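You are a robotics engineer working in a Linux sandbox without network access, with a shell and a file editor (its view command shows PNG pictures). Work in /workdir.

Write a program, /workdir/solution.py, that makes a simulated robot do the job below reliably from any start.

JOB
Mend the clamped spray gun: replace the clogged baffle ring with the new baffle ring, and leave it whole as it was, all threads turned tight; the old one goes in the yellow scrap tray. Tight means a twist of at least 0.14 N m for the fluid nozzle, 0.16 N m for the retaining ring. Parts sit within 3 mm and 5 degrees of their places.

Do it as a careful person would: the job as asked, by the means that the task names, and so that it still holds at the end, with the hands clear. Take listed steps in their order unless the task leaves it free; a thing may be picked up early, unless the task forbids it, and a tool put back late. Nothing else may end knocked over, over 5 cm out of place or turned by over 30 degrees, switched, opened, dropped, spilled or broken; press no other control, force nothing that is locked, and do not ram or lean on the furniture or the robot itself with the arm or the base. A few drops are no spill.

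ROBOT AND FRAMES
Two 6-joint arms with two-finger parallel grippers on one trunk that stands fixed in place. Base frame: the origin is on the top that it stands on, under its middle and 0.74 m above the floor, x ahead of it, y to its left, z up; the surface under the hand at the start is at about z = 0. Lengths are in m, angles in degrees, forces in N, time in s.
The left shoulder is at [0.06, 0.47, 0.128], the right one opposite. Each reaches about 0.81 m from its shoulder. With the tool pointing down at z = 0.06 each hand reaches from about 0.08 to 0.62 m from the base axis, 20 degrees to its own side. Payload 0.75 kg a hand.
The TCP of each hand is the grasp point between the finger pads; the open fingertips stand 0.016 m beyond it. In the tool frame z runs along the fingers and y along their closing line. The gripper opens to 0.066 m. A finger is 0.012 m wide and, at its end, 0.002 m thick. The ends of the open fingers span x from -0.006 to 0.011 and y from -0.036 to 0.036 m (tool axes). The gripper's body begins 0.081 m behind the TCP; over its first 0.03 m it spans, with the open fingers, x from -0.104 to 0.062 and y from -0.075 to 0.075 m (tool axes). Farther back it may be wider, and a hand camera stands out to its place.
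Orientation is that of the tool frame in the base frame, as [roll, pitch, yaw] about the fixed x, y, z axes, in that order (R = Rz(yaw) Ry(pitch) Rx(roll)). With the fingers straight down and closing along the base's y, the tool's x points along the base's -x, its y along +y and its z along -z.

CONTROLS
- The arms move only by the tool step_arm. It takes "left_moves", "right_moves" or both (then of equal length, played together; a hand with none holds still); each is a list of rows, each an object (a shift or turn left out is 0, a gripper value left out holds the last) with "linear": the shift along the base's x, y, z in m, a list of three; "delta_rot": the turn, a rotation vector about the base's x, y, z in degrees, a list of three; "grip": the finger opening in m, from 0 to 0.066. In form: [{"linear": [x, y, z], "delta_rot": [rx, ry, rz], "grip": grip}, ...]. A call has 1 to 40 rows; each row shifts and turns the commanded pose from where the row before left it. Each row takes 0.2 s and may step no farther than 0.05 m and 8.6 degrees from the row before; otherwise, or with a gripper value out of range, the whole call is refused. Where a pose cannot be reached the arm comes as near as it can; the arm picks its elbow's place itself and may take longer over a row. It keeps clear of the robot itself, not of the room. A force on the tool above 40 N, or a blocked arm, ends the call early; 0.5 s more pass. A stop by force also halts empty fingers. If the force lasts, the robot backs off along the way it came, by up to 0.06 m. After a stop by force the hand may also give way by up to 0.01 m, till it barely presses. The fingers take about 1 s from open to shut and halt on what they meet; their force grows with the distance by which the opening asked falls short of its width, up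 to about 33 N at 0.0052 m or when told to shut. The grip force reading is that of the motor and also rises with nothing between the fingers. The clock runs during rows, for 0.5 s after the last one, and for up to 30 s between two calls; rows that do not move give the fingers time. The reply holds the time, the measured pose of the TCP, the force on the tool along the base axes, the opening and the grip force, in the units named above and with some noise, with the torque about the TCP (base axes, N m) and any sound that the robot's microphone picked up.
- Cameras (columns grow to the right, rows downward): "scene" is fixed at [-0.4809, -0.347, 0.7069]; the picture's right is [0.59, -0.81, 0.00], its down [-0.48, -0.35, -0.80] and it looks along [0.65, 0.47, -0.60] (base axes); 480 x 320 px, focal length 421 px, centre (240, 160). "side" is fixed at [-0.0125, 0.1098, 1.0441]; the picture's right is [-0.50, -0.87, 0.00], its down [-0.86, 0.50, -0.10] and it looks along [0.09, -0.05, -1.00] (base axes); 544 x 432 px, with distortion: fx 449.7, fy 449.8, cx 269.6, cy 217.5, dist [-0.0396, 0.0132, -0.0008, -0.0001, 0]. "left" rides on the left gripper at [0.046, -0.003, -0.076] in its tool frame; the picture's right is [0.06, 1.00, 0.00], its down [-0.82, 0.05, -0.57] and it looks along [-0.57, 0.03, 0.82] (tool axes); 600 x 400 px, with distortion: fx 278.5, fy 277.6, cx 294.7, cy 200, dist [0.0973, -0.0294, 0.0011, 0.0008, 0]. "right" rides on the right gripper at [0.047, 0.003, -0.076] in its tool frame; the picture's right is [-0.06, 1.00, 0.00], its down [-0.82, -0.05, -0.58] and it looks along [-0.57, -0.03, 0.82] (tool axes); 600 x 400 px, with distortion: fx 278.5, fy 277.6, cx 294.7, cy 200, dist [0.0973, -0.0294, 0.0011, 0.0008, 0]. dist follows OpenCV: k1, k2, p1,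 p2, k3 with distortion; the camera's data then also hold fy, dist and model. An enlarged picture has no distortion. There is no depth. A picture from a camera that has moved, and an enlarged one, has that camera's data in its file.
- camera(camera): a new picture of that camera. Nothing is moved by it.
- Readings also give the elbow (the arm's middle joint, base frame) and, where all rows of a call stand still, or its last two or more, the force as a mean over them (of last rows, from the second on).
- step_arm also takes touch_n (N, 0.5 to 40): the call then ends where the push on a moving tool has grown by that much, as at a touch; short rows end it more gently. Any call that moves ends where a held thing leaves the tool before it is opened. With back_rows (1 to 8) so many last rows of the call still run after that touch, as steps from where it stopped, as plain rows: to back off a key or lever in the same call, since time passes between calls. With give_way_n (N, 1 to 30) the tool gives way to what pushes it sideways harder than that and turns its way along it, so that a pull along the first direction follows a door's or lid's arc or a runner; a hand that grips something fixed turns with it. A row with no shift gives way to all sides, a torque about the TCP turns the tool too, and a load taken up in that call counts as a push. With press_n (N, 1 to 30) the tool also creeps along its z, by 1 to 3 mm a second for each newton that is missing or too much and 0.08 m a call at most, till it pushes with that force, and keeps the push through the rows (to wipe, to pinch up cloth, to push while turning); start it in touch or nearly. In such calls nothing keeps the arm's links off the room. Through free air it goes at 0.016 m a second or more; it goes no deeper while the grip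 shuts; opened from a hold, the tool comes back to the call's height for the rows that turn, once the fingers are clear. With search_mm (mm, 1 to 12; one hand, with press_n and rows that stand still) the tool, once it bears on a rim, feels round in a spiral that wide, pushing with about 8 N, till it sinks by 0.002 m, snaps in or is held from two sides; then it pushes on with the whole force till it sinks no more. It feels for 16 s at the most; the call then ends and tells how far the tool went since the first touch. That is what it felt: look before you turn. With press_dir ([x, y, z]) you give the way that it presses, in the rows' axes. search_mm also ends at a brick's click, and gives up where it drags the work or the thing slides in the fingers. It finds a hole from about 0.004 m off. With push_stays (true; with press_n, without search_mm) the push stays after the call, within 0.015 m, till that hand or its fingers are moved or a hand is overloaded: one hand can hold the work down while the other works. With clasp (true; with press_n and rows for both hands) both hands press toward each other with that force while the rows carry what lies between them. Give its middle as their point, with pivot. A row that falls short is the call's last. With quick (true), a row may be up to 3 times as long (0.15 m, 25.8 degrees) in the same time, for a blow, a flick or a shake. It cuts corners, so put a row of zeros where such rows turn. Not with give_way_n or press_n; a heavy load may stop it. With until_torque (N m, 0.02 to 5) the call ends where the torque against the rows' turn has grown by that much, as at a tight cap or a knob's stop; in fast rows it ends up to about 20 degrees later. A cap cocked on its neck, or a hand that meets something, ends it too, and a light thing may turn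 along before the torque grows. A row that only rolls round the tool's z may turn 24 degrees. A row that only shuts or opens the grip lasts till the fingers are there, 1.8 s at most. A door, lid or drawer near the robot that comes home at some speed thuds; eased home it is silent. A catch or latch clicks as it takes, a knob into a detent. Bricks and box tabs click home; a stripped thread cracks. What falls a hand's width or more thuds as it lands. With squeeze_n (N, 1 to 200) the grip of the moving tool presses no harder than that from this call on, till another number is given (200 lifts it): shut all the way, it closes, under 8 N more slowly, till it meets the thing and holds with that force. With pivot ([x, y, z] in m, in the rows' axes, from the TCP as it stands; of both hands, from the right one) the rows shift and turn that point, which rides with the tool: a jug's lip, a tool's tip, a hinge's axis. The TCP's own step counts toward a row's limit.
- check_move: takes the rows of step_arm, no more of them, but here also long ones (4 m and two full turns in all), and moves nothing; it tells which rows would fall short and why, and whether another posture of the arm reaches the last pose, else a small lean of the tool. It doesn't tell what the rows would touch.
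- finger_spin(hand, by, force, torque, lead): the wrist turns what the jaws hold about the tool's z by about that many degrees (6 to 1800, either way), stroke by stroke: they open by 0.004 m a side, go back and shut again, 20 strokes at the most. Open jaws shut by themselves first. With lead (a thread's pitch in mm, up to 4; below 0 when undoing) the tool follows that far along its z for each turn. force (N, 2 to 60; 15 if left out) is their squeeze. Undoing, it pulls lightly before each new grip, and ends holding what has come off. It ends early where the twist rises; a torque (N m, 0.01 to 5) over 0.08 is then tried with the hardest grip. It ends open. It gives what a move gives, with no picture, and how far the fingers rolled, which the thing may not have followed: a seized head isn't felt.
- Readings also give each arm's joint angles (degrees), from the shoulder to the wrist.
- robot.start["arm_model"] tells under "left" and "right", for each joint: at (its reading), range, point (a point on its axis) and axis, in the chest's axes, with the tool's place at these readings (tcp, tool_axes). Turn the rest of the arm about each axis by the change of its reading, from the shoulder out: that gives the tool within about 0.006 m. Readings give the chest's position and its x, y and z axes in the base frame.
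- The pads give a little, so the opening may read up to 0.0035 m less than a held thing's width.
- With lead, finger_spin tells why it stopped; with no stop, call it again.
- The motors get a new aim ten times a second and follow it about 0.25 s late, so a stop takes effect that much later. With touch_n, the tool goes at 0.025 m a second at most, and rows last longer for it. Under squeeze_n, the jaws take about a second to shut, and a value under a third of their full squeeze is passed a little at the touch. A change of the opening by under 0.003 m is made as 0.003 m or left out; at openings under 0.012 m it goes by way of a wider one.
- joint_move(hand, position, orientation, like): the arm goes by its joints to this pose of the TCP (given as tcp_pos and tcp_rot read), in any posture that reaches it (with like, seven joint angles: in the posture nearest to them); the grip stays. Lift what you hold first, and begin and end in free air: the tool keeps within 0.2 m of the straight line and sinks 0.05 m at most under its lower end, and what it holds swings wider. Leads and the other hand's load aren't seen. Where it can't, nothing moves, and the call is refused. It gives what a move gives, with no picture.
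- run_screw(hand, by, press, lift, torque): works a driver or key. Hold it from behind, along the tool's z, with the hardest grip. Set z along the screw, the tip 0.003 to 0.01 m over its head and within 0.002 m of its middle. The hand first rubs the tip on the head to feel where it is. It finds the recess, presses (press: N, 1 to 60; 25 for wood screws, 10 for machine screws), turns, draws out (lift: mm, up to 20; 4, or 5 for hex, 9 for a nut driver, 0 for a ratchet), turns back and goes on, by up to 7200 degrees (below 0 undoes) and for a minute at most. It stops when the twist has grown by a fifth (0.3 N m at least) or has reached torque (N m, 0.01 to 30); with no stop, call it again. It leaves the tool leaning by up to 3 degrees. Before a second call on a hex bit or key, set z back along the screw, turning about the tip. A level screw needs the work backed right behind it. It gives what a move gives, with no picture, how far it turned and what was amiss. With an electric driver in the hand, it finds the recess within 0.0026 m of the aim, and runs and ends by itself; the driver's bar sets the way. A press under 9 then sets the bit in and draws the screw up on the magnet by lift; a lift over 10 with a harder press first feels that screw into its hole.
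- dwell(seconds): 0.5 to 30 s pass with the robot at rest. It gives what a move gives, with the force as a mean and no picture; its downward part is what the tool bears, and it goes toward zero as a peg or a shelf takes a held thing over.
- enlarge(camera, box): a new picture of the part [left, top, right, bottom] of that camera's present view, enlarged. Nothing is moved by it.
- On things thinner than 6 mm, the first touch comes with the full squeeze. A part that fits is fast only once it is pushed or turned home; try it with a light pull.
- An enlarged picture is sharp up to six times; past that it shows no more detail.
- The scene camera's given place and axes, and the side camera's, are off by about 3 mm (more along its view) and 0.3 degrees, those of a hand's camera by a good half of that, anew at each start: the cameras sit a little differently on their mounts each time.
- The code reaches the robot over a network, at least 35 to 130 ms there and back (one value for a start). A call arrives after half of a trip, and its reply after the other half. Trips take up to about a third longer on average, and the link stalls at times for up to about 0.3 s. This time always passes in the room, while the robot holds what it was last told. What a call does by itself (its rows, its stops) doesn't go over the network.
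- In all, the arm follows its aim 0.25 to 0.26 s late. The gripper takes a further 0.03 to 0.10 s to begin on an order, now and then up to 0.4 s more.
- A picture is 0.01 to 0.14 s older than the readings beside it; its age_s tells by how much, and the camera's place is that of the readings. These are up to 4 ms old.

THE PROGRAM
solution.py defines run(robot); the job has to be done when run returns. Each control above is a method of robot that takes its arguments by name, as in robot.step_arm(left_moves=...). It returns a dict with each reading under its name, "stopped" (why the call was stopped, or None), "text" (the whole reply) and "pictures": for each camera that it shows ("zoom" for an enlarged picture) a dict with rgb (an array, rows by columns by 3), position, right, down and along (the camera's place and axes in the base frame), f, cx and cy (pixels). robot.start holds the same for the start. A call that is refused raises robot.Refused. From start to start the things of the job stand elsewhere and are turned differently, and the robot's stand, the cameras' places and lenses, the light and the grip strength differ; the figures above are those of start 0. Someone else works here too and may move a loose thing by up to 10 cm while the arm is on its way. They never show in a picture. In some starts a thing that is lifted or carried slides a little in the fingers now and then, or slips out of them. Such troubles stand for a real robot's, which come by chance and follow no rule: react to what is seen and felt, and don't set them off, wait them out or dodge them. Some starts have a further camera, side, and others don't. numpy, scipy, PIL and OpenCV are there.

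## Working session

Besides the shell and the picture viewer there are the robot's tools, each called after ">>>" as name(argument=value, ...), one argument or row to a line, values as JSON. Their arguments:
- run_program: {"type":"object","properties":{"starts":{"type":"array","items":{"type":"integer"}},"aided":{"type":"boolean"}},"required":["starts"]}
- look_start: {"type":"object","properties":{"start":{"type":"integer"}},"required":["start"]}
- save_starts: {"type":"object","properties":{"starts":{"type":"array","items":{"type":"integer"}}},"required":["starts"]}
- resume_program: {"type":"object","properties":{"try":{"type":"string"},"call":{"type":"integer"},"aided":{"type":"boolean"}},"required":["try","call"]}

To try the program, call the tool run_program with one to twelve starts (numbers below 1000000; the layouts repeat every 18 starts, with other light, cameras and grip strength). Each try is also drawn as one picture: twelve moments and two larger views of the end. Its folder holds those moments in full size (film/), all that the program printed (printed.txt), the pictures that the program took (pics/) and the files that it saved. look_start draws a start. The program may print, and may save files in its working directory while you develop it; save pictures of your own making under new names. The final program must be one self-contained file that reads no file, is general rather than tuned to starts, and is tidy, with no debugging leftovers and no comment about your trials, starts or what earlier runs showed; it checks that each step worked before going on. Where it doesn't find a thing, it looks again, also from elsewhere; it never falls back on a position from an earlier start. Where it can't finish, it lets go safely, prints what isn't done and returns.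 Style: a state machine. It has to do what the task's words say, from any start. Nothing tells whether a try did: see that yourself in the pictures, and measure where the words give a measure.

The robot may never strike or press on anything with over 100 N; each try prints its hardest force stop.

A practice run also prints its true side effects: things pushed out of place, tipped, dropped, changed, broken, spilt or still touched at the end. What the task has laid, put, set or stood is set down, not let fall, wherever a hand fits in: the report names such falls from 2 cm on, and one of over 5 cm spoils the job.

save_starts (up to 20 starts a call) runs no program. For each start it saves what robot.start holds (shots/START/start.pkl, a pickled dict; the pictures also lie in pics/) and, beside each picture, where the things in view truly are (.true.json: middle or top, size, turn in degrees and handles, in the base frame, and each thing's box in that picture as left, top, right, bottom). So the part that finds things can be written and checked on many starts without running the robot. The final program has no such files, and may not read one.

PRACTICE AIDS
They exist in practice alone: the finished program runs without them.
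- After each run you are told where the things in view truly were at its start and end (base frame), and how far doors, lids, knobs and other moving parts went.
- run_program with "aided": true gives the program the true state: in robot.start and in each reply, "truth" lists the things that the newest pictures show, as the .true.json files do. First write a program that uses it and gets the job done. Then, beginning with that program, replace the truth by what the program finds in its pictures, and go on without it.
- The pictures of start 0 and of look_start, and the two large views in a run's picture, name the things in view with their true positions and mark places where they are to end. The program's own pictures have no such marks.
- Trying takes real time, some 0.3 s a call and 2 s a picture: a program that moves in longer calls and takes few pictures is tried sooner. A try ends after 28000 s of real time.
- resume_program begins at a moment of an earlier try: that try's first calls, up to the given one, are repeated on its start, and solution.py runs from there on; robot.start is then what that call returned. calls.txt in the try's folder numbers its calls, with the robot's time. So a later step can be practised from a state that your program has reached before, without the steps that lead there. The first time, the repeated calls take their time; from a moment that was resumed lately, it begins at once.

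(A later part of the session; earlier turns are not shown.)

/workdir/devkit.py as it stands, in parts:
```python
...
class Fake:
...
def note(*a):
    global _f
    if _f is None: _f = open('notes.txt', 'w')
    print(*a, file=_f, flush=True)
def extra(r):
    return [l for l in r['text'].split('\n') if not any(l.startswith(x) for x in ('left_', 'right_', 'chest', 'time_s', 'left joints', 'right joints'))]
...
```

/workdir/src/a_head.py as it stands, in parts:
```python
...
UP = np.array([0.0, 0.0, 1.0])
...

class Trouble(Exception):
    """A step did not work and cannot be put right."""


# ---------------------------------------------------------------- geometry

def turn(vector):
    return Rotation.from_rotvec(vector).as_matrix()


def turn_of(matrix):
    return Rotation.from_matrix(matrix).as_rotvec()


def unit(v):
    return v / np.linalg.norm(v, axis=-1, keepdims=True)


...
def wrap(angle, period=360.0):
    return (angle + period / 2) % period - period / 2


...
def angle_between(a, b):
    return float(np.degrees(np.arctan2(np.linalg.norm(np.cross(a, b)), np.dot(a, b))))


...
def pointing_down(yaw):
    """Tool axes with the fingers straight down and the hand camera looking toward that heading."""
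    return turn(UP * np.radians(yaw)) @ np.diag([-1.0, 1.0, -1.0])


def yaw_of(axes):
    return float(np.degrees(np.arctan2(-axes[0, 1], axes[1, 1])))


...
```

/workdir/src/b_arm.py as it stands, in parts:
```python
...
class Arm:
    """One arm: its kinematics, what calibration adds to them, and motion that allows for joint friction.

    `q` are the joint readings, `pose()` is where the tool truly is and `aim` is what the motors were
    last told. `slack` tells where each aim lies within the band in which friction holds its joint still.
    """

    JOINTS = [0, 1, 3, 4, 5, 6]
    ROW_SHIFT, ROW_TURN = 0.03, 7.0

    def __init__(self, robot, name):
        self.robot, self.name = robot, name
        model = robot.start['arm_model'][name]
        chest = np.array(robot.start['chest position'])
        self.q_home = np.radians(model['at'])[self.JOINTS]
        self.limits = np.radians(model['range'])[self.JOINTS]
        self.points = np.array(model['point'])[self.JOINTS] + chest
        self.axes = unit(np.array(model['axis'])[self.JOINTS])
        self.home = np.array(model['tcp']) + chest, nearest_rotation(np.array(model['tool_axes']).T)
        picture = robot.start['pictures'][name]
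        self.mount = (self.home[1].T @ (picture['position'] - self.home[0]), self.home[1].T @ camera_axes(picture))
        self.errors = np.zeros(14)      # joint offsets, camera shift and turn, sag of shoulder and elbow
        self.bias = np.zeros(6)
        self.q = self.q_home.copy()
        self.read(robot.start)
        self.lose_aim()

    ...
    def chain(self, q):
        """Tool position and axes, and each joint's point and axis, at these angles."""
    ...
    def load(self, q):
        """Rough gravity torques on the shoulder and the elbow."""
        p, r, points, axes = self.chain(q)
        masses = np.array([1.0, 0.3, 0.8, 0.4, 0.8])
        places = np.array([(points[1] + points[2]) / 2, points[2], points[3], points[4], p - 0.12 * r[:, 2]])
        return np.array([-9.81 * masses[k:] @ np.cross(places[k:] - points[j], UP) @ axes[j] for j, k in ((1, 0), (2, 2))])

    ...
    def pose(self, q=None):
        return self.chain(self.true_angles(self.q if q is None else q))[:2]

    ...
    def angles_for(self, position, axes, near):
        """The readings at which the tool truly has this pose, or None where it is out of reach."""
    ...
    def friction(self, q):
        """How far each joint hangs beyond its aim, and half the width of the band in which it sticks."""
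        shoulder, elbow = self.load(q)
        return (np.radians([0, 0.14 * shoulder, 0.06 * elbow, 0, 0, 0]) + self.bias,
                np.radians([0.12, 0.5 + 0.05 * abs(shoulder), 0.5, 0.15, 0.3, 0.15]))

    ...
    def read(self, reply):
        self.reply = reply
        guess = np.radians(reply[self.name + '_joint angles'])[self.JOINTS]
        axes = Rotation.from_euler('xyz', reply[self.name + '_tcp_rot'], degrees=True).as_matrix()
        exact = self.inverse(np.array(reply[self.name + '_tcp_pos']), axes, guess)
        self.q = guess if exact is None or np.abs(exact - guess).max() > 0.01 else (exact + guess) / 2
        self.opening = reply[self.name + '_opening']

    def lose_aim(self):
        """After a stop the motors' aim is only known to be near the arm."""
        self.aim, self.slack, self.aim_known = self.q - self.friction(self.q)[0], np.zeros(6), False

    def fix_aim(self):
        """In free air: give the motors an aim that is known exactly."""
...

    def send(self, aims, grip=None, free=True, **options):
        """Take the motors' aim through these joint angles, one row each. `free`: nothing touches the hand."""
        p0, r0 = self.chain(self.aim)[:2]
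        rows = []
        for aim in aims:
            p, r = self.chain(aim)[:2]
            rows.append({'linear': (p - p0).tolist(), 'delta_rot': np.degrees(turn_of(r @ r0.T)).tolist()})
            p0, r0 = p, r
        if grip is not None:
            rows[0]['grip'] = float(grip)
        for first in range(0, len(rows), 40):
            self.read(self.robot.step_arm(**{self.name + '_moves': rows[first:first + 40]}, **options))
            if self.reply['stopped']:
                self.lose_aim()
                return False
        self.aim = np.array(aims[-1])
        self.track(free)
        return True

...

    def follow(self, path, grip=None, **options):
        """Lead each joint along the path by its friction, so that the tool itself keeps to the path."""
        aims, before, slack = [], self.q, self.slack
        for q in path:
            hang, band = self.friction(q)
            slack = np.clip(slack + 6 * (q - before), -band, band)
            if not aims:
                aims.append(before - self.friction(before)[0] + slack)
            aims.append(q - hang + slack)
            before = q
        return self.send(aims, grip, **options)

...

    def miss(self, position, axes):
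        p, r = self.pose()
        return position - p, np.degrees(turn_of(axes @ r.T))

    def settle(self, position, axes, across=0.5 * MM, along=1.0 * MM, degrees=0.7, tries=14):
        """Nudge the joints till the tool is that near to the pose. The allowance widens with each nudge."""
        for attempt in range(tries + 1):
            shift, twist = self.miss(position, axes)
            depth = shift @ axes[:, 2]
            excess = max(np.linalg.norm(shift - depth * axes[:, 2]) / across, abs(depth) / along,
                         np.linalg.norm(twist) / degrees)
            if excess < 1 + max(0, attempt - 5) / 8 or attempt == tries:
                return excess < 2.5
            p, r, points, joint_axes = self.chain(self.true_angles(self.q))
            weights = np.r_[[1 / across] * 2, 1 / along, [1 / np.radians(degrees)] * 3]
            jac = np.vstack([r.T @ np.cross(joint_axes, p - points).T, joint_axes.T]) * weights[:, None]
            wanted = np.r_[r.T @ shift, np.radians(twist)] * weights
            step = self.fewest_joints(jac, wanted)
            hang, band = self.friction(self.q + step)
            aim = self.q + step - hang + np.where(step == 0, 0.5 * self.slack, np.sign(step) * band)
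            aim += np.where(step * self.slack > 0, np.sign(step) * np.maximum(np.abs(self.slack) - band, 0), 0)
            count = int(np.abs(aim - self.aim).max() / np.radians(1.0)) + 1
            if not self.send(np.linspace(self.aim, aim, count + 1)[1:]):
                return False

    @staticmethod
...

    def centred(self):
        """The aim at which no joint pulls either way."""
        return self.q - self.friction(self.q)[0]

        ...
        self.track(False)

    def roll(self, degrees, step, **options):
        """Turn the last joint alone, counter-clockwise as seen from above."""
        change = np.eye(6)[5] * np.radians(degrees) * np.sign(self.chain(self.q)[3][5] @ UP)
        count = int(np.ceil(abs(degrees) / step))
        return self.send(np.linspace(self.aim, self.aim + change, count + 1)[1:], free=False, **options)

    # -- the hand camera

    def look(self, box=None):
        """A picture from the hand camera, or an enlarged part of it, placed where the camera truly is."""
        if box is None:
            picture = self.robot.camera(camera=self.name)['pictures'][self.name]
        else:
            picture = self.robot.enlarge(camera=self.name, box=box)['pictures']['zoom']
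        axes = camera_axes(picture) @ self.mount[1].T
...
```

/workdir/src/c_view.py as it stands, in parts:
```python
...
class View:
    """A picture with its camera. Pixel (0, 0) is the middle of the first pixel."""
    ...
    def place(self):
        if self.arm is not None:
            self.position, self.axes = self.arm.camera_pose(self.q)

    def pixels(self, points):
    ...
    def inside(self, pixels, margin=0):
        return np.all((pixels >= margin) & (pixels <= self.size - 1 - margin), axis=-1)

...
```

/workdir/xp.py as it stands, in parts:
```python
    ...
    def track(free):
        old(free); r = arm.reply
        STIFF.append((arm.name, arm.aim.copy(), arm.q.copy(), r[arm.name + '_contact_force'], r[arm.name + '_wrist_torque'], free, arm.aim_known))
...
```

View /workdir/view/a.png

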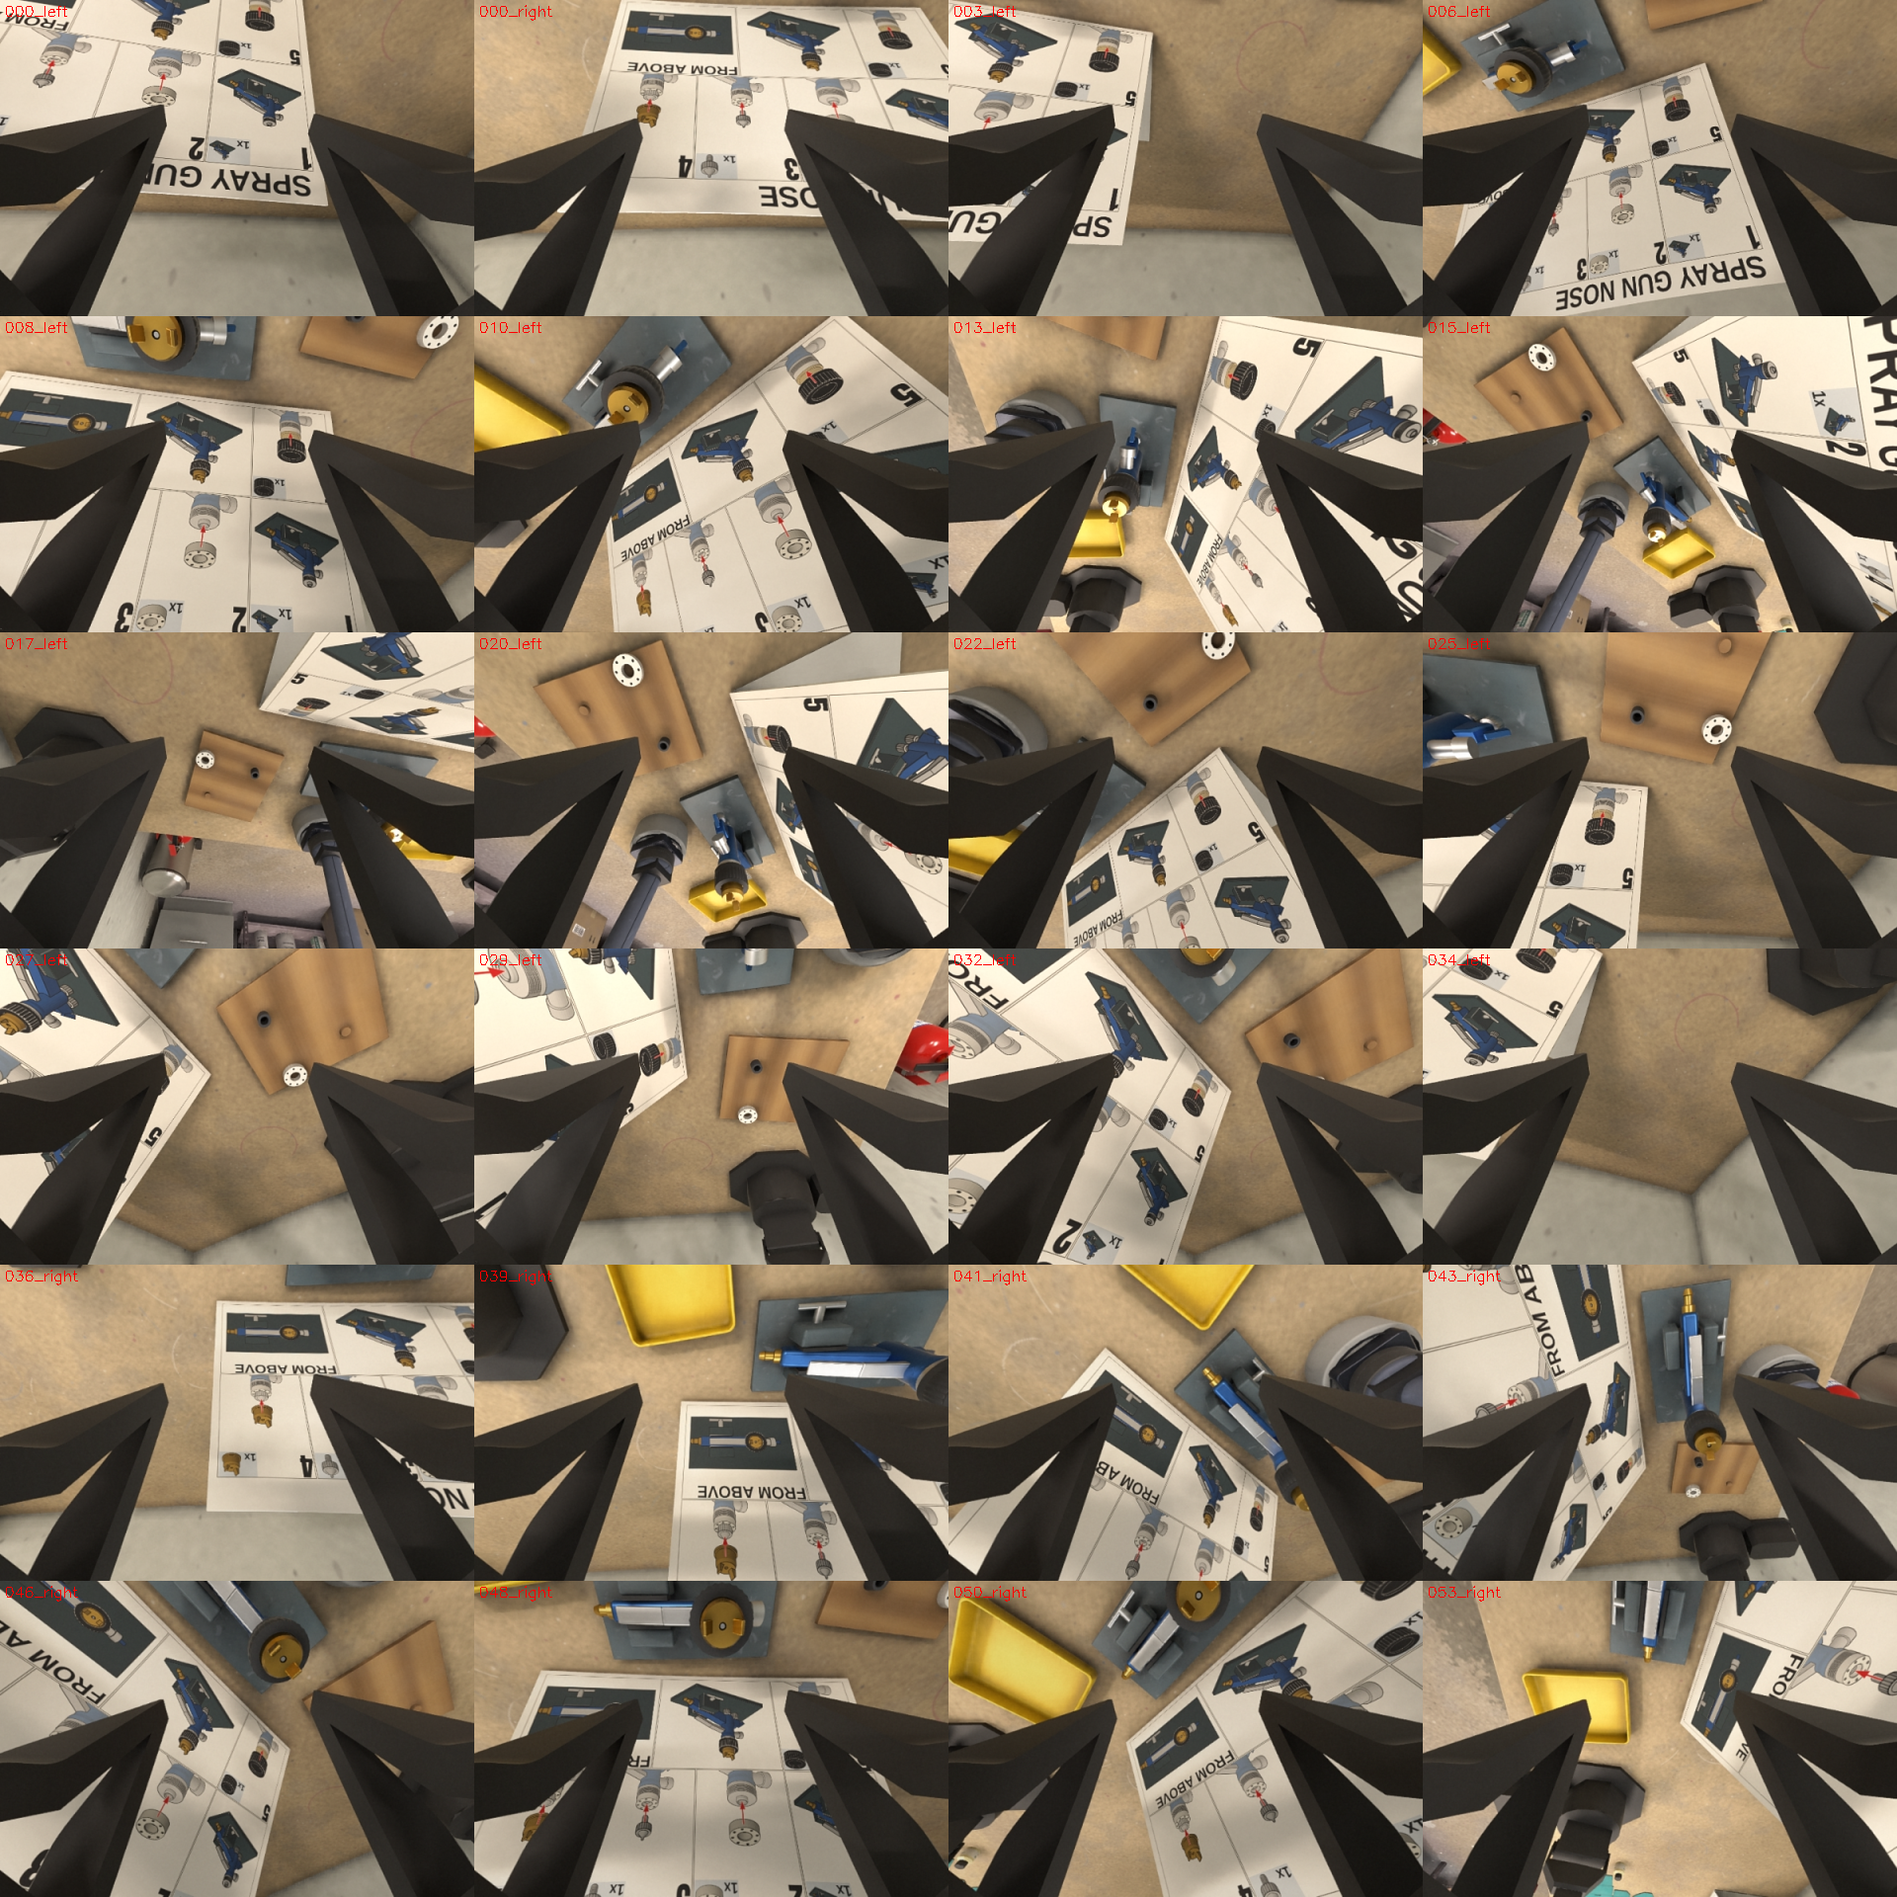

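```bash
cd /workdir; python3 - <<'EOF'
s=open('src/a_head.py').read()
s=s.replace('''class Trouble(Exception):
    """A step did not work and cannot be put right."""
''','''class Trouble(Exception):
    """The job cannot go on."""


class Setback(Exception):
    """A step did not work, but may after a fresh look."""
''')
open('src/a_head.py','w').write(s)
s=open('src/b_arm.py').read()
s=s.replace('''    ROW_SHIFT, ROW_TURN = 0.03, 7.0
''','''    ROW_SHIFT, ROW_TURN = 0.03, 7.0
    ELBOW_ROOM = 0.03       # how far an elbow may stand out sideways beyond its shoulder
''')
s=s.replace('''        picture = robot.start['pictures'][name]
''','''        picture = self.lens = robot.start['pictures'][name]
''')
a=s.index("    def send(self"); b=s.index("    def follow(self")
s=s[:a]+'''    def send(self, aims, grip=None, free=True, row_turn=8.0):
        """Take the motors' aim through these joint angles. `free`: nothing touches the hand."""
        before, (p0, r0), rows = self.aim, self.chain(self.aim)[:2], []
        for aim in aims:
            p, r = self.chain(aim)[:2]
            count = 1 + int(max(np.linalg.norm(p - p0) / 0.045, np.degrees(np.linalg.norm(turn_of(r @ r0.T))) / row_turn))
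            for q in np.linspace(before, aim, count + 1)[1:]:
                p, r = self.chain(q)[:2]
                rows.append({'linear': (p - p0).tolist(), 'delta_rot': np.degrees(turn_of(r @ r0.T)).tolist()})
                p0, r0 = p, r
            before = aim
        if grip is not None:
            rows[0]['grip'] = float(grip)
        for first in range(0, len(rows), 40):
            self.step(rows[first:first + 40])
        self.aim = np.array(aims[-1])
        self.track(free)

    def step(self, rows):
        self.read(self.robot.step_arm(**{self.name + '_moves': rows}))
        if self.reply['stopped']:
            self.lose_aim()
            raise Setback('the %s arm was stopped: %s' % (self.name, self.reply['stopped']))

    # -- motion

    def elbow_out(self, q):
        """How far the elbow stands out sideways beyond the room that it is given."""
        shoulder = self.points[0, 1]
        return np.sign(shoulder) * (self.chain(q)[2][2, 1] - shoulder) - self.ELBOW_ROOM

    def leaning(self, position, axes, near):
        """Angles for this pose, with the hand leaning away from the shoulder as far as the elbow needs it."""
        hinge = unit(np.cross(UP, position - self.points[0]))
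        for degrees in np.arange(0, 40, 1.5):
            q = self.angles_for(position, turn(hinge * np.radians(degrees)) @ axes, near)
            if q is None or self.elbow_out(q) <= 0:
                break
        return q

    def line(self, poses, step, may_lean):
        """Joint angles along straight lines through these true poses, or None if one is out of reach."""
        (p0, r0), q, path = self.pose(), self.q, []
        for p1, r1 in poses:
            spin = wrap(yaw_of(r1) - yaw_of(r0))
            if abs(self.roll_for(p1, yaw_of(r0) + spin, q, p0, yaw_of(r0))) > 180:
                spin -= 360 * np.sign(spin)
            lean = turn_of(r1 @ (turn(UP * np.radians(spin)) @ r0).T)
            count = np.ceil(max(np.linalg.norm(p1 - p0) / step, 1,
                                np.hypot(spin, np.degrees(np.linalg.norm(lean))) / self.ROW_TURN))
            for t in np.arange(1, count + 1) / count:
                axes = turn(t * lean) @ turn(UP * np.radians(t * spin)) @ r0
                q = (self.leaning if may_lean else self.angles_for)(p0 + t * (p1 - p0), axes, q)
                if q is None:
                    return None
                path.append(q)
            p0, r0 = p1, r1
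        return path

'''+s[b:]
open('/tmp/b_arm_part.py','w').write(s)
EOF
python3 - <<'EOF'
import sys; sys.path.insert(0,'/workdir')
from xp import *
d=pickle.load(open('/workdir/state16.pkl','rb'))
for n in ('left','right'):
    A=Arm(Fake(d['start']),n); print(n,A.axes[[0,5]],np.degrees(A.q_home),A.points[0], yaw_of(A.home[1]), np.degrees(np.arctan2(*(A.home[0]-A.points[0])[1::-1])))
EOF
```

```text
left [[ 0.    0.   -1.  ]
 [ 0.01 -0.01  1.  ]] [ 60.54  26.47  33.15   0.01 121.17  60.42] [0.06 0.47 0.08] -0.08516131590891449 -60.530962568489734
right [[ 0.    0.    1.  ]
 [-0.01 -0.01 -1.  ]] [ 59.67  13.07  54.38   0.   113.28  59.56] [ 0.06 -0.47  0.08] 0.06482385086577129 59.669401584157924
```

```bash
cd /workdir; python3 - <<'EOF'
s=open('/tmp/b_arm_part.py').read()
s=s.replace('''            spin = wrap(yaw_of(r1) - yaw_of(r0))
            if abs(self.roll_for(p1, yaw_of(r0) + spin, q, p0, yaw_of(r0))) > 180:
                spin -= 360 * np.sign(spin)
''','''            spin = self.roll_of(p1, r1) - self.roll_of(p0, r0) + wrap(self.bearing(p1) - self.bearing(p0))
''')
s=s.replace('''    def elbow_out(self, q):''','''    def bearing(self, position):
        """The heading from the shoulder to a place."""
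        return float(np.degrees(np.arctan2(*(position - self.points[0])[1::-1])))

    def roll_of(self, position, axes):
        """How far the last joint is from the middle of its range in a pose."""
        return wrap(yaw_of(axes) - self.bearing(position))

    def elbow_out(self, q):''')
a=s.index("    def follow(self"); b=s.index("    def miss(self")
s=s[:a]+'''    def follow(self, path, grip=None, free=True):
        """Lead each joint along the path by its friction, so that the tool itself keeps to the path."""
        aims, before, slack = [], self.q, self.slack
        for q in path:
            hang, band = self.friction(q)
            slack = np.clip(slack + 6 * (q - before), -band, band)
            if not aims:
                aims.append(before - self.friction(before)[0] + slack)
            aims.append(q - hang + slack)
            before = q
        self.send(aims, grip, free)

    def move(self, *poses, step=ROW_SHIFT, grip=None, free=True, may_lean=False):
        path = self.line(poses, step, may_lean)
        if path is None:
            raise Setback('the %s arm cannot reach %s' % (self.name, np.round(poses[-1][0], 3)))
        self.follow(path, grip, free)

    def travel(self, position, axes, height, grip=None):
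        """Go up to that height, over to the place on a way that bends round the mast, and down to the pose."""
        self.fix_aim()
        p, r = self.pose()
        start, end = at(p, max(p[2], height)), at(position, max(position[2], height))
        bend = at(unit(unit(p[:2]) + unit(position[:2])) * (np.hypot(*p[:2]) + np.hypot(*position[:2])) / 2, (start[2] + end[2]) / 2)
        half_way = pointing_down(self.bearing(bend) + (self.roll_of(p, r) + self.roll_of(position, axes)) / 2)
        poses = [(start, r), (bend, half_way)] if np.linalg.norm(end - start) > 0.05 else [(start, r)]
        self.move(*poses, (end, axes), (position, axes), grip=grip, may_lean=True)

'''+s[b:]
s=s.replace('''            if not self.send(np.linspace(self.aim, aim, count + 1)[1:]):
                return False
''','''            self.send(np.linspace(self.aim, aim, count + 1)[1:])
''')
a=s.index("    def centred(self"); b=s.index("    # -- the hand camera")
s=s[:a]+'''    def relax(self, free=True):
        """Set the aim so that no joint pulls either way."""
        self.send([self.q - self.friction(self.q)[0]], free=free)

    def grip(self, opening):
        self.step([{'grip': float(opening)}])
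        self.track(False)

    def roll(self, degrees, row_turn=20.0):
        """Turn the last joint alone, counter-clockwise as seen from above."""
        change = np.eye(6)[5] * np.radians(degrees) * np.sign(self.chain(self.q)[3][5] @ UP)
        self.send([self.aim + change], free=False, row_turn=row_turn + 0.1)

    def twist(self):
        """The torque with which something resists a clockwise turn of the hand."""
        return float(np.array(self.reply[self.name + '_wrist_torque']) @ -self.chain(self.q)[1][:, 2])

'''+s[b:]
s+='''
    def look_closely(self, point, radius):
        """An enlarged picture of all that is within that radius of a point, or None if it is out of view."""
        view = View(self.lens, self, self.q)
        middle = view.pixels(point)
        half = np.array([1.5, 1.0]) * radius * view.focal[0] / np.linalg.norm(point - view.position)
        if not view.inside(middle, 10):
            return None
        return self.look([int(v) for v in (*np.maximum(middle - half, 0), *np.minimum(middle + half, view.size))])
'''
open('src/b_arm.py','w').write(s)
EOF
cat > dev_survey.py <<'EOF'
import sys; sys.path.insert(0, '/workdir')
from xp import *
TOURS = {'left': [(0.22, 0.22, 0.32, 0), (0.16, 0.12, 0.30, -25), (0.16, 0.04, 0.24, 0), (0.16, 0.04, 0.24, -45), (0.18, 0.12, 0.26, -85), (0.25, 0.16, 0.30, -130), (0.26, 0.22, 0.30, -175), (0.13, 0.21, 0.25, -175),
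        (0.20, 0.20, 0.24, -120), (0.14, 0.21, 0.22, -50), (0.06, 0.20, 0.22, 0), (0.11, 0.20, 0.24, 80), (0.12, 0.12, 0.23, 45), (0.17, 0.06, 0.25, 80), (0.17, 0.02, 0.24, 40), (0.19, 0.25, 0.28, 20)],
 'right': [(0.22, -0.22, 0.32, 0), (0.06, -0.2, 0.24, 0), (0.12, -0.2, 0.22, 45), (0.18, -0.12, 0.26, 85), (0.16, -0.03, 0.24, 45), (0.16, -0.02, 0.24, 0), (0.16, -0.05, 0.25, -45), (0.15, -0.10, 0.27, -70), (0.10, -0.19, 0.26, -70)]}
def run(robot):
    L, R = Arm(robot, 'left'), Arm(robot, 'right'); L.fix_aim(); R.fix_aim()
    views = []
    R.move((np.array([0.22, -0.33, 0.32]), pointing_down(0)), may_lean=True)
    for arm in (L, R):
        for x, y, z, yaw in TOURS[arm.name]:
            arm.move((np.array([x, y, z]), pointing_down(yaw)), may_lean=True)
            views.append(arm.look()); note(arm.reply['time_s'], arm.pose()[0], extra(arm.reply))
    R.move((np.array([0.22, -0.33, 0.32]), pointing_down(0)), may_lean=True)
    out = [dict(arm=v.arm.name, q=v.q, rgb=cv2.imencode('.png', v.rgb)[1]) for v in views]
    pickle.dump((robot.start, out), open('survey.pkl', 'wb'))
EOF
cp dev_survey.py solution.py
cat > t8.py <<'EOF'
from dev_survey import *
d=pickle.load(open('state16.pkl','rb'))
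for n in ('left','right'):
    A=Arm(Fake(d['start']),n)
    for x,y,z,yaw in TOURS[n]+([(0.22,-0.33,0.32,0)] if n=='right' else []):
        path=A.line([(np.array([x,y,z]),pointing_down(yaw))],0.03,True)
        if path is None: print('unreachable',x,y,z,yaw); continue
        A.q=path[-1]; print(n,(x,y,z,yaw),len(path),np.degrees(A.q),'elbow %.0f'%(1000*A.elbow_out(A.q)),'lean %.1f'%angle_between(A.pose()[1][:,2],-UP))
EOF
python3 t8.py
```

```text
left (0.22, 0.22, 0.32, 0) 5 [ 57.37  -9.47  82.83   0.04 106.66  57.34] elbow -38 lean 0.0
left (0.16, 0.12, 0.3, -25) 4 [ 74.05   2.67  72.91   0.04 104.45  49.02] elbow -101 lean 0.0
left (0.16, 0.04, 0.24, 0) 4 [76.9  16.95 65.    0.05 98.06 76.86] elbow -171 lean 0.0
left (0.16, 0.04, 0.24, -45) 7 [76.91 16.95 65.01  0.03 98.09 31.87] elbow -171 lean 0.0
left (0.18, 0.12, 0.26, -85) 6 [ 71.07   2.37  81.06  -0.01  96.61 -13.97] elbow -98 lean 0.0
left (0.25, 0.16, 0.3, -130) 7 [ 58.49   2.56  73.05  -0.04 104.41 -71.56] elbow -92 lean 0.0
left (0.26, 0.22, 0.3, -175) 7 [  51.32   -6.05   83.14   -0.03  102.88 -123.73] elbow -52 lean 0.0
left (0.13, 0.21, 0.25, -175) 5 [  74.91  -16.93  103.63   -0.04   93.29 -100.13] elbow -1 lean 0.0
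left (0.2, 0.2, 0.24, -120) 8 [ 62.59 -10.46  99.37  -0.03  91.13 -57.46] elbow -34 lean 0.0
left (0.14, 0.21, 0.22, -50) 11 [ 72.89 -16.43 108.92   0.02  87.56  22.85] elbow -4 lean 0.0
left (0.06, 0.2, 0.22, 0) 8 [ 89.98 -16.81 109.26   0.05  87.55  89.94] elbow -0 lean 0.0
left (0.11, 0.2, 0.24, 80) 12 [ 79.48 -15.99 104.69   0.02  91.26 159.44] elbow -5 lean 0.0
left (0.12, 0.12, 0.23, 45) 5 [ 80.25  -0.85  90.71   0.04  90.12 125.21] elbow -84 lean 0.0
left (0.17, 0.06, 0.25, 80) 5 [ 74.96  13.44  68.19   0.02  98.33 154.92] elbow -153 lean 0.0
left (0.17, 0.02, 0.24, 40) 6 [ 76.25  22.23  56.93   0.04 100.83 116.22] elbow -194 lean 0.0
left (0.19, 0.25, 0.28, 20) 8 [ 59.41 -16.91  97.91   0.05 102.02  79.37] elbow -4 lean 3.0
right (0.22, -0.22, 0.32, 0) 4 [ 57.36  -9.46  82.81   0.04 106.67  57.32] elbow -38 lean 0.0
right (0.06, -0.2, 0.24, 0) 6 [ 89.97 -15.87 104.58   0.04  92.79  89.93] elbow -5 lean 1.5
right (0.12, -0.2, 0.22, 45) 7 [ 77.45 -15.54 108.09   0.02  87.49  32.4 ] elbow -7 lean 0.0
right (0.18, -0.12, 0.26, 85) 6 [ 71.08   2.41  81.    -0.02  96.63 -13.97] elbow -98 lean 0.0
right (0.16, -0.03, 0.24, 45) 6 [77.18 19.26 61.52  0.02 99.26 32.14] elbow -181 lean 0.0
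right (0.16, -0.02, 0.24, 0) 7 [ 77.46  21.64  57.85   0.04 100.52  77.42] elbow -192 lean 0.0
right (0.16, -0.05, 0.25, -45) 7 [ 76.6   15.04  65.87   0.03  99.06 121.56] elbow -162 lean 0.0
right (0.15, -0.1, 0.27, -70) 4 [ 76.33   4.8   76.05   0.02  99.1  146.28] elbow -112 lean 0.0
right (0.1, -0.19, 0.26, -70) 4 [ 81.87 -14.25  99.24   0.02  94.97 151.82] elbow -14 lean 0.0
right (0.22, -0.33, 0.32, 0) 11 [ 41.16 -19.37  92.63   0.03 115.77  41.12] elbow -1 lean 9.0
```

```bash
cd /workdir; sed -i 's/0.22, -0.33, 0.32/0.26, -0.31, 0.32/g' dev_survey.py; cp dev_survey.py solution.py
```

```text
(no output)
```

>>> run_program(
  starts=[0,1,2,3,4,5,6,7,8,9,10,11],
  aided=true,
)

```text
start 0: the program ran to its end; ended at 62 s after 54 calls; force stops 0; side effects: none; picture: runs/015_start0/film.png
truly, at the start (base frame, m): new baffle ring middle [0.111, 0.226, 0.017], turned -48.0 degrees; air cap middle [0.179, 0.04, 0.155], turned -90.0 degrees; retaining ring middle [0.179, 0.04, 0.136], turned -90.0 degrees; scrap top [0.135, -0.203, 0.004], turned -83.0 degrees; spray gun leaflet middle [0.397, 0.097, 0.133], turned -104.0 degrees; clamped spray gun middle [0.179, 0.01, 0.068], turned -90.0 degrees; gun parts board middle [0.143, 0.277, 0.014], turned -84.0 degrees; yellow scrap tray middle [0.135, -0.203, 0.015], turned -83.0 degrees
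truly, at the end (base frame, m): new baffle ring middle [0.111, 0.226, 0.017], turned -48.0 degrees; air cap middle [0.179, 0.04, 0.155], turned -90.0 degrees; retaining ring middle [0.179, 0.04, 0.136], turned -90.0 degrees; scrap top [0.135, -0.203, 0.004], turned -83.0 degrees; gun parts board middle [0.143, 0.277, 0.014], turned -84.0 degrees; spray gun leaflet middle [0.397, 0.097, 0.133], turned -104.0 degrees; clamped spray gun middle [0.179, 0.01, 0.068], turned -90.0 degrees; yellow scrap tray middle [0.135, -0.203, 0.015], turned -83.0 degrees

start 1: the program ran to its end; ended at 61 s after 54 calls; force stops 0; side effects: none; picture: runs/015_start1/film.png
truly, at the start (base frame, m): new baffle ring middle [0.067, 0.294, 0.017], turned -15.0 degrees; air cap middle [0.129, 0.04, 0.155], turned -90.0 degrees; retaining ring middle [0.129, 0.04, 0.136], turned -90.0 degrees; scrap top [0.093, -0.238, 0.004], turned -96.0 degrees; spray gun leaflet middle [0.345, 0.099, 0.133], turned -88.0 degrees; gun parts board middle [0.013, 0.269, 0.014], turned -96.0 degrees; lacquer bottle middle [0.129, -0.71, 0.02], turned -180.0 degrees; clamped spray gun middle [0.129, 0.01, 0.068], turned -90.0 degrees; yellow scrap tray middle [0.093, -0.238, 0.015], turned -96.0 degrees
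truly, at the end (base frame, m): new baffle ring middle [0.067, 0.294, 0.017], turned -15.0 degrees; air cap middle [0.129, 0.04, 0.155], turned -90.0 degrees; retaining ring middle [0.129, 0.04, 0.136], turned -90.0 degrees; scrap top [0.093, -0.238, 0.004], turned -96.0 degrees; spray gun leaflet middle [0.345, 0.099, 0.133], turned -88.0 degrees; gun parts board middle [0.013, 0.269, 0.014], turned -96.0 degrees; clamped spray gun middle [0.129, 0.01, 0.068], turned -90.0 degrees; yellow scrap tray middle [0.093, -0.238, 0.015], turned -96.0 degrees

start 2: the program ran to its end; ended at 62 s after 54 calls; force stops 0; side effects: none; picture: runs/015_start2/film.png
truly, at the start (base frame, m): new baffle ring middle [0.108, 0.241, 0.017], turned -143.0 degrees; air cap middle [0.179, 0.04, 0.155], turned -90.0 degrees; retaining ring middle [0.179, 0.04, 0.136], turned -90.0 degrees; scrap top [0.107, -0.217, 0.004], turned -61.0 degrees; spray gun leaflet middle [0.36, 0.091, 0.133], turned -91.0 degrees; clamped spray gun middle [0.179, 0.01, 0.068], turned -90.0 degrees; gun parts board middle [0.142, 0.274, 0.014], turned -87.0 degrees; yellow scrap tray middle [0.107, -0.217, 0.015], turned -61.0 degrees
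truly, at the end (base frame, m): new baffle ring middle [0.108, 0.241, 0.017], turned -143.0 degrees; air cap middle [0.179, 0.04, 0.155], turned -90.0 degrees; retaining ring middle [0.179, 0.04, 0.136], turned -90.0 degrees; scrap top [0.107, -0.217, 0.004], turned -61.0 degrees; gun parts board middle [0.142, 0.274, 0.014], turned -87.0 degrees; spray gun leaflet middle [0.36, 0.091, 0.133], turned -91.0 degrees; clamped spray gun middle [0.179, 0.01, 0.068], turned -90.0 degrees; yellow scrap tray middle [0.107, -0.217, 0.015], turned -61.0 degrees

start 3: the program ran to its end; ended at 61 s after 54 calls; force stops 0; side effects: none; picture: runs/015_start3/film.png
truly, at the start (base frame, m): new baffle ring middle [0.15, 0.189, 0.017], turned 150.0 degrees; air cap middle [0.129, 0.04, 0.155], turned -90.0 degrees; retaining ring middle [0.129, 0.04, 0.136], turned -90.0 degrees; scrap top [0.158, -0.226, 0.004], turned -82.0 degrees; spray gun leaflet middle [0.333, 0.081, 0.133], turned -94.0 degrees; clamped spray gun middle [0.129, 0.01, 0.068], turned -90.0 degrees; yellow scrap tray middle [0.158, -0.226, 0.015], turned -82.0 degrees; gun parts board middle [0.083, 0.248, 0.014], turned -76.0 degrees
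truly, at the end (base frame, m): new baffle ring middle [0.15, 0.189, 0.017], turned 150.0 degrees; air cap middle [0.129, 0.04, 0.155], turned -90.0 degrees; retaining ring middle [0.129, 0.04, 0.136], turned -90.0 degrees; scrap top [0.158, -0.226, 0.004], turned -82.0 degrees; spray gun leaflet middle [0.333, 0.081, 0.133], turned -94.0 degrees; gun parts board middle [0.083, 0.248, 0.014], turned -76.0 degrees; yellow scrap tray middle [0.158, -0.226, 0.015], turned -82.0 degrees; clamped spray gun middle [0.129, 0.01, 0.068], turned -90.0 degrees

start 4: the program ran to its end; ended at 62 s after 54 calls; force stops 0; side effects: none; picture: runs/015_start4/film.png
truly, at the start (base frame, m): new baffle ring middle [0.226, 0.227, 0.017], turned -27.0 degrees; air cap middle [0.179, 0.04, 0.155], turned -90.0 degrees; retaining ring middle [0.179, 0.04, 0.136], turned -90.0 degrees; scrap top [0.159, -0.217, 0.004], turned -70.0 degrees; spray gun leaflet middle [0.394, 0.08, 0.133], turned -87.0 degrees; clamped spray gun middle [0.179, 0.01, 0.068], turned -90.0 degrees; gun parts board middle [0.141, 0.236, 0.014], turned -81.0 degrees; yellow scrap tray middle [0.159, -0.217, 0.015], turned -70.0 degrees
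truly, at the end (base frame, m): new baffle ring middle [0.226, 0.227, 0.017], turned -27.0 degrees; air cap middle [0.179, 0.04, 0.155], turned -90.0 degrees; retaining ring middle [0.179, 0.04, 0.136], turned -90.0 degrees; scrap top [0.159, -0.217, 0.004], turned -70.0 degrees; gun parts board middle [0.141, 0.236, 0.014], turned -81.0 degrees; spray gun leaflet middle [0.394, 0.08, 0.133], turned -87.0 degrees; yellow scrap tray middle [0.159, -0.217, 0.015], turned -70.0 degrees; clamped spray gun middle [0.179, 0.01, 0.068], turned -90.0 degrees

start 5: the program ran to its end; ended at 61 s after 54 calls; force stops 0; side effects: none; picture: runs/015_start5/film.png
truly, at the start (base frame, m): new baffle ring middle [0.09, 0.278, 0.017], turned -66.0 degrees; air cap middle [0.179, 0.04, 0.155], turned -90.0 degrees; retaining ring middle [0.179, 0.04, 0.136], turned -90.0 degrees; scrap top [0.101, -0.213, 0.004], turned -82.0 degrees; gun parts board middle [0.159, 0.23, 0.014], turned -100.0 degrees; spray gun leaflet middle [0.396, -0.013, 0.133], turned -95.0 degrees; clamped spray gun middle [0.179, 0.01, 0.068], turned -90.0 degrees; lacquer bottle middle [0.179, -0.71, 0.02], turned -180.0 degrees
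truly, at the end (base frame, m): new baffle ring middle [0.09, 0.278, 0.017], turned -66.0 degrees; air cap middle [0.179, 0.04, 0.155], turned -90.0 degrees; retaining ring middle [0.179, 0.04, 0.136], turned -90.0 degrees; scrap top [0.101, -0.213, 0.004], turned -82.0 degrees; gun parts board middle [0.159, 0.23, 0.014], turned -100.0 degrees; clamped spray gun middle [0.179, 0.01, 0.068], turned -90.0 degrees; yellow scrap tray middle [0.101, -0.213, 0.015], turned -82.0 degrees; spray gun leaflet middle [0.396, -0.013, 0.133], turned -95.0 degrees

start 6: the program ran to its end; ended at 62 s after 54 calls; force stops 0; side effects: none; picture: runs/015_start6/film.png
truly, at the start (base frame, m): new baffle ring middle [0.066, 0.175, 0.017], turned -82.0 degrees; air cap middle [0.179, 0.04, 0.155], turned -90.0 degrees; retaining ring middle [0.179, 0.04, 0.136], turned -90.0 degrees; scrap top [0.144, -0.185, 0.004], turned -85.0 degrees; spray gun leaflet middle [0.365, 0.009, 0.133], turned -89.0 degrees; clamped spray gun middle [0.179, 0.01, 0.068], turned -90.0 degrees; yellow scrap tray middle [0.144, -0.185, 0.015], turned -85.0 degrees; gun parts board middle [0.096, 0.266, 0.014], turned -63.0 degrees
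truly, at the end (base frame, m): new baffle ring middle [0.066, 0.175, 0.017], turned -82.0 degrees; air cap middle [0.179, 0.04, 0.155], turned -90.0 degrees; retaining ring middle [0.179, 0.04, 0.136], turned -90.0 degrees; scrap top [0.144, -0.185, 0.004], turned -85.0 degrees; gun parts board middle [0.096, 0.266, 0.014], turned -63.0 degrees; clamped spray gun middle [0.179, 0.01, 0.068], turned -90.0 degrees; yellow scrap tray middle [0.144, -0.185, 0.015], turned -85.0 degrees; spray gun leaflet middle [0.365, 0.009, 0.133], turned -89.0 degrees

start 7: the program ran to its end; ended at 61 s after 54 calls; force stops 0; side effects: none; picture: runs/015_start7/film.png
truly, at the start (base frame, m): new baffle ring middle [0.065, 0.324, 0.017], turned 67.0 degrees; air cap middle [0.179, 0.04, 0.155], turned -90.0 degrees; retaining ring middle [0.179, 0.04, 0.136], turned -90.0 degrees; scrap top [0.115, -0.244, 0.004], turned -75.0 degrees; spray gun leaflet middle [0.364, -0.014, 0.133], turned -87.0 degrees; gun parts board middle [0.102, 0.257, 0.014], turned -92.0 degrees; clamped spray gun middle [0.179, 0.01, 0.068], turned -90.0 degrees; lacquer bottle middle [0.179, -0.71, 0.02], turned -180.0 degrees; yellow scrap tray middle [0.115, -0.244, 0.015], turned -75.0 degrees; red touch-up bottle middle [0.079, -0.7, 0.02], turned -180.0 degrees
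truly, at the end (base frame, m): new baffle ring middle [0.065, 0.324, 0.017], turned 67.0 degrees; air cap middle [0.179, 0.04, 0.155], turned -90.0 degrees; retaining ring middle [0.179, 0.04, 0.136], turned -90.0 degrees; scrap top [0.115, -0.244, 0.004], turned -75.0 degrees; gun parts board middle [0.102, 0.257, 0.014], turned -92.0 degrees; yellow scrap tray middle [0.115, -0.244, 0.015], turned -75.0 degrees; clamped spray gun middle [0.179, 0.01, 0.068], turned -90.0 degrees; spray gun leaflet middle [0.364, -0.014, 0.133], turned -87.0 degrees

start 8: the program ran to its end; ended at 59 s after 54 calls; force stops 0; side effects: none; picture: runs/015_start8/film.png
truly, at the start (base frame, m): new baffle ring middle [0.005, 0.24, 0.005], turned 123.0 degrees; air cap middle [0.129, 0.04, 0.155], turned -90.0 degrees; retaining ring middle [0.129, 0.04, 0.136], turned -90.0 degrees; scrap top [0.021, -0.223, 0.004], turned -79.0 degrees; spray gun leaflet middle [0.334, -0.008, 0.133], turned -98.0 degrees; gun parts board middle [0.107, 0.247, 0.014], turned -89.0 degrees; clamped spray gun middle [0.129, 0.01, 0.068], turned -90.0 degrees
truly, at the end (base frame, m): new baffle ring middle [0.005, 0.24, 0.005], turned 123.0 degrees; air cap middle [0.129, 0.04, 0.155], turned -90.0 degrees; retaining ring middle [0.129, 0.04, 0.136], turned -90.0 degrees; scrap top [0.021, -0.223, 0.004], turned -79.0 degrees; gun parts board middle [0.107, 0.247, 0.014], turned -89.0 degrees; spray gun leaflet middle [0.334, -0.008, 0.133], turned -98.0 degrees; clamped spray gun middle [0.129, 0.01, 0.068], turned -90.0 degrees; yellow scrap tray middle [0.021, -0.223, 0.015], turned -79.0 degrees

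start 9: the program ran to its end; ended at 60 s after 54 calls; force stops 0; side effects: none; picture: runs/015_start9/film.png
truly, at the start (base frame, m): new baffle ring middle [0.054, 0.267, 0.017], turned 144.0 degrees; air cap middle [0.129, -0.01, 0.155], turned -90.0 degrees; retaining ring middle [0.129, -0.01, 0.136], turned -90.0 degrees; scrap top [0.018, -0.258, 0.004], turned -122.0 degrees; spray gun leaflet middle [0.334, -0.066, 0.133], turned -88.0 degrees; clamped spray gun middle [0.129, -0.04, 0.068], turned -90.0 degrees; gun parts board middle [0.126, 0.241, 0.014], turned -88.0 degrees; yellow scrap tray middle [0.018, -0.258, 0.015], turned -122.0 degrees
truly, at the end (base frame, m): new baffle ring middle [0.054, 0.267, 0.017], turned 144.0 degrees; air cap middle [0.129, -0.01, 0.155], turned -90.0 degrees; retaining ring middle [0.129, -0.01, 0.136], turned -90.0 degrees; scrap top [0.018, -0.258, 0.004], turned -122.0 degrees; gun parts board middle [0.126, 0.241, 0.014], turned -88.0 degrees; spray gun leaflet middle [0.334, -0.066, 0.133], turned -88.0 degrees; clamped spray gun middle [0.129, -0.04, 0.068], turned -90.0 degrees; yellow scrap tray middle [0.018, -0.258, 0.015], turned -122.0 degrees

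start 10: the program ran to its end; ended at 63 s after 54 calls; force stops 0; side effects: none; picture: runs/015_start10/film.png
truly, at the start (base frame, m): new baffle ring middle [0.159, 0.204, 0.017], turned -52.0 degrees; air cap middle [0.179, 0.04, 0.155], turned -90.0 degrees; retaining ring middle [0.179, 0.04, 0.136], turned -90.0 degrees; scrap top [0.074, -0.217, 0.004], turned -71.0 degrees; spray gun leaflet middle [0.401, 0.049, 0.133], turned -87.0 degrees; clamped spray gun middle [0.179, 0.01, 0.068], turned -90.0 degrees; gun parts board middle [0.167, 0.253, 0.014], turned -89.0 degrees; lacquer bottle middle [0.179, -0.71, 0.02], turned -180.0 degrees
truly, at the end (base frame, m): new baffle ring middle [0.159, 0.204, 0.017], turned -52.0 degrees; air cap middle [0.179, 0.04, 0.155], turned -90.0 degrees; retaining ring middle [0.179, 0.04, 0.136], turned -90.0 degrees; scrap top [0.074, -0.217, 0.004], turned -71.0 degrees; gun parts board middle [0.167, 0.253, 0.014], turned -89.0 degrees; clamped spray gun middle [0.179, 0.01, 0.068], turned -90.0 degrees; spray gun leaflet middle [0.401, 0.049, 0.133], turned -87.0 degrees; yellow scrap tray middle [0.074, -0.217, 0.015], turned -71.0 degrees

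start 11: the program ran to its end; ended at 60 s after 54 calls; force stops 0; side effects: none; picture: runs/015_start11/film.png
truly, at the start (base frame, m): new baffle ring middle [0.064, 0.293, 0.012], turned -7.0 degrees; air cap middle [0.129, -0.01, 0.155], turned -90.0 degrees; retaining ring middle [0.129, -0.01, 0.136], turned -90.0 degrees; scrap top [0.058, -0.261, 0.004], turned -65.0 degrees; spray gun leaflet middle [0.338, 0.007, 0.133], turned -81.0 degrees; clamped spray gun middle [0.129, -0.04, 0.068], turned -90.0 degrees; gun parts board middle [0.081, 0.202, 0.014], turned -56.0 degrees; yellow scrap tray middle [0.058, -0.261, 0.015], turned -65.0 degrees
truly, at the end (base frame, m): new baffle ring middle [0.064, 0.293, 0.012], turned -7.0 degrees; air cap middle [0.129, -0.01, 0.155], turned -90.0 degrees; retaining ring middle [0.129, -0.01, 0.136], turned -90.0 degrees; scrap top [0.058, -0.261, 0.004], turned -65.0 degrees; gun parts board middle [0.081, 0.202, 0.014], turned -56.0 degrees; spray gun leaflet middle [0.338, 0.007, 0.133], turned -81.0 degrees; yellow scrap tray middle [0.058, -0.261, 0.015], turned -65.0 degrees; clamped spray gun middle [0.129, -0.04, 0.068], turned -90.0 degrees
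```

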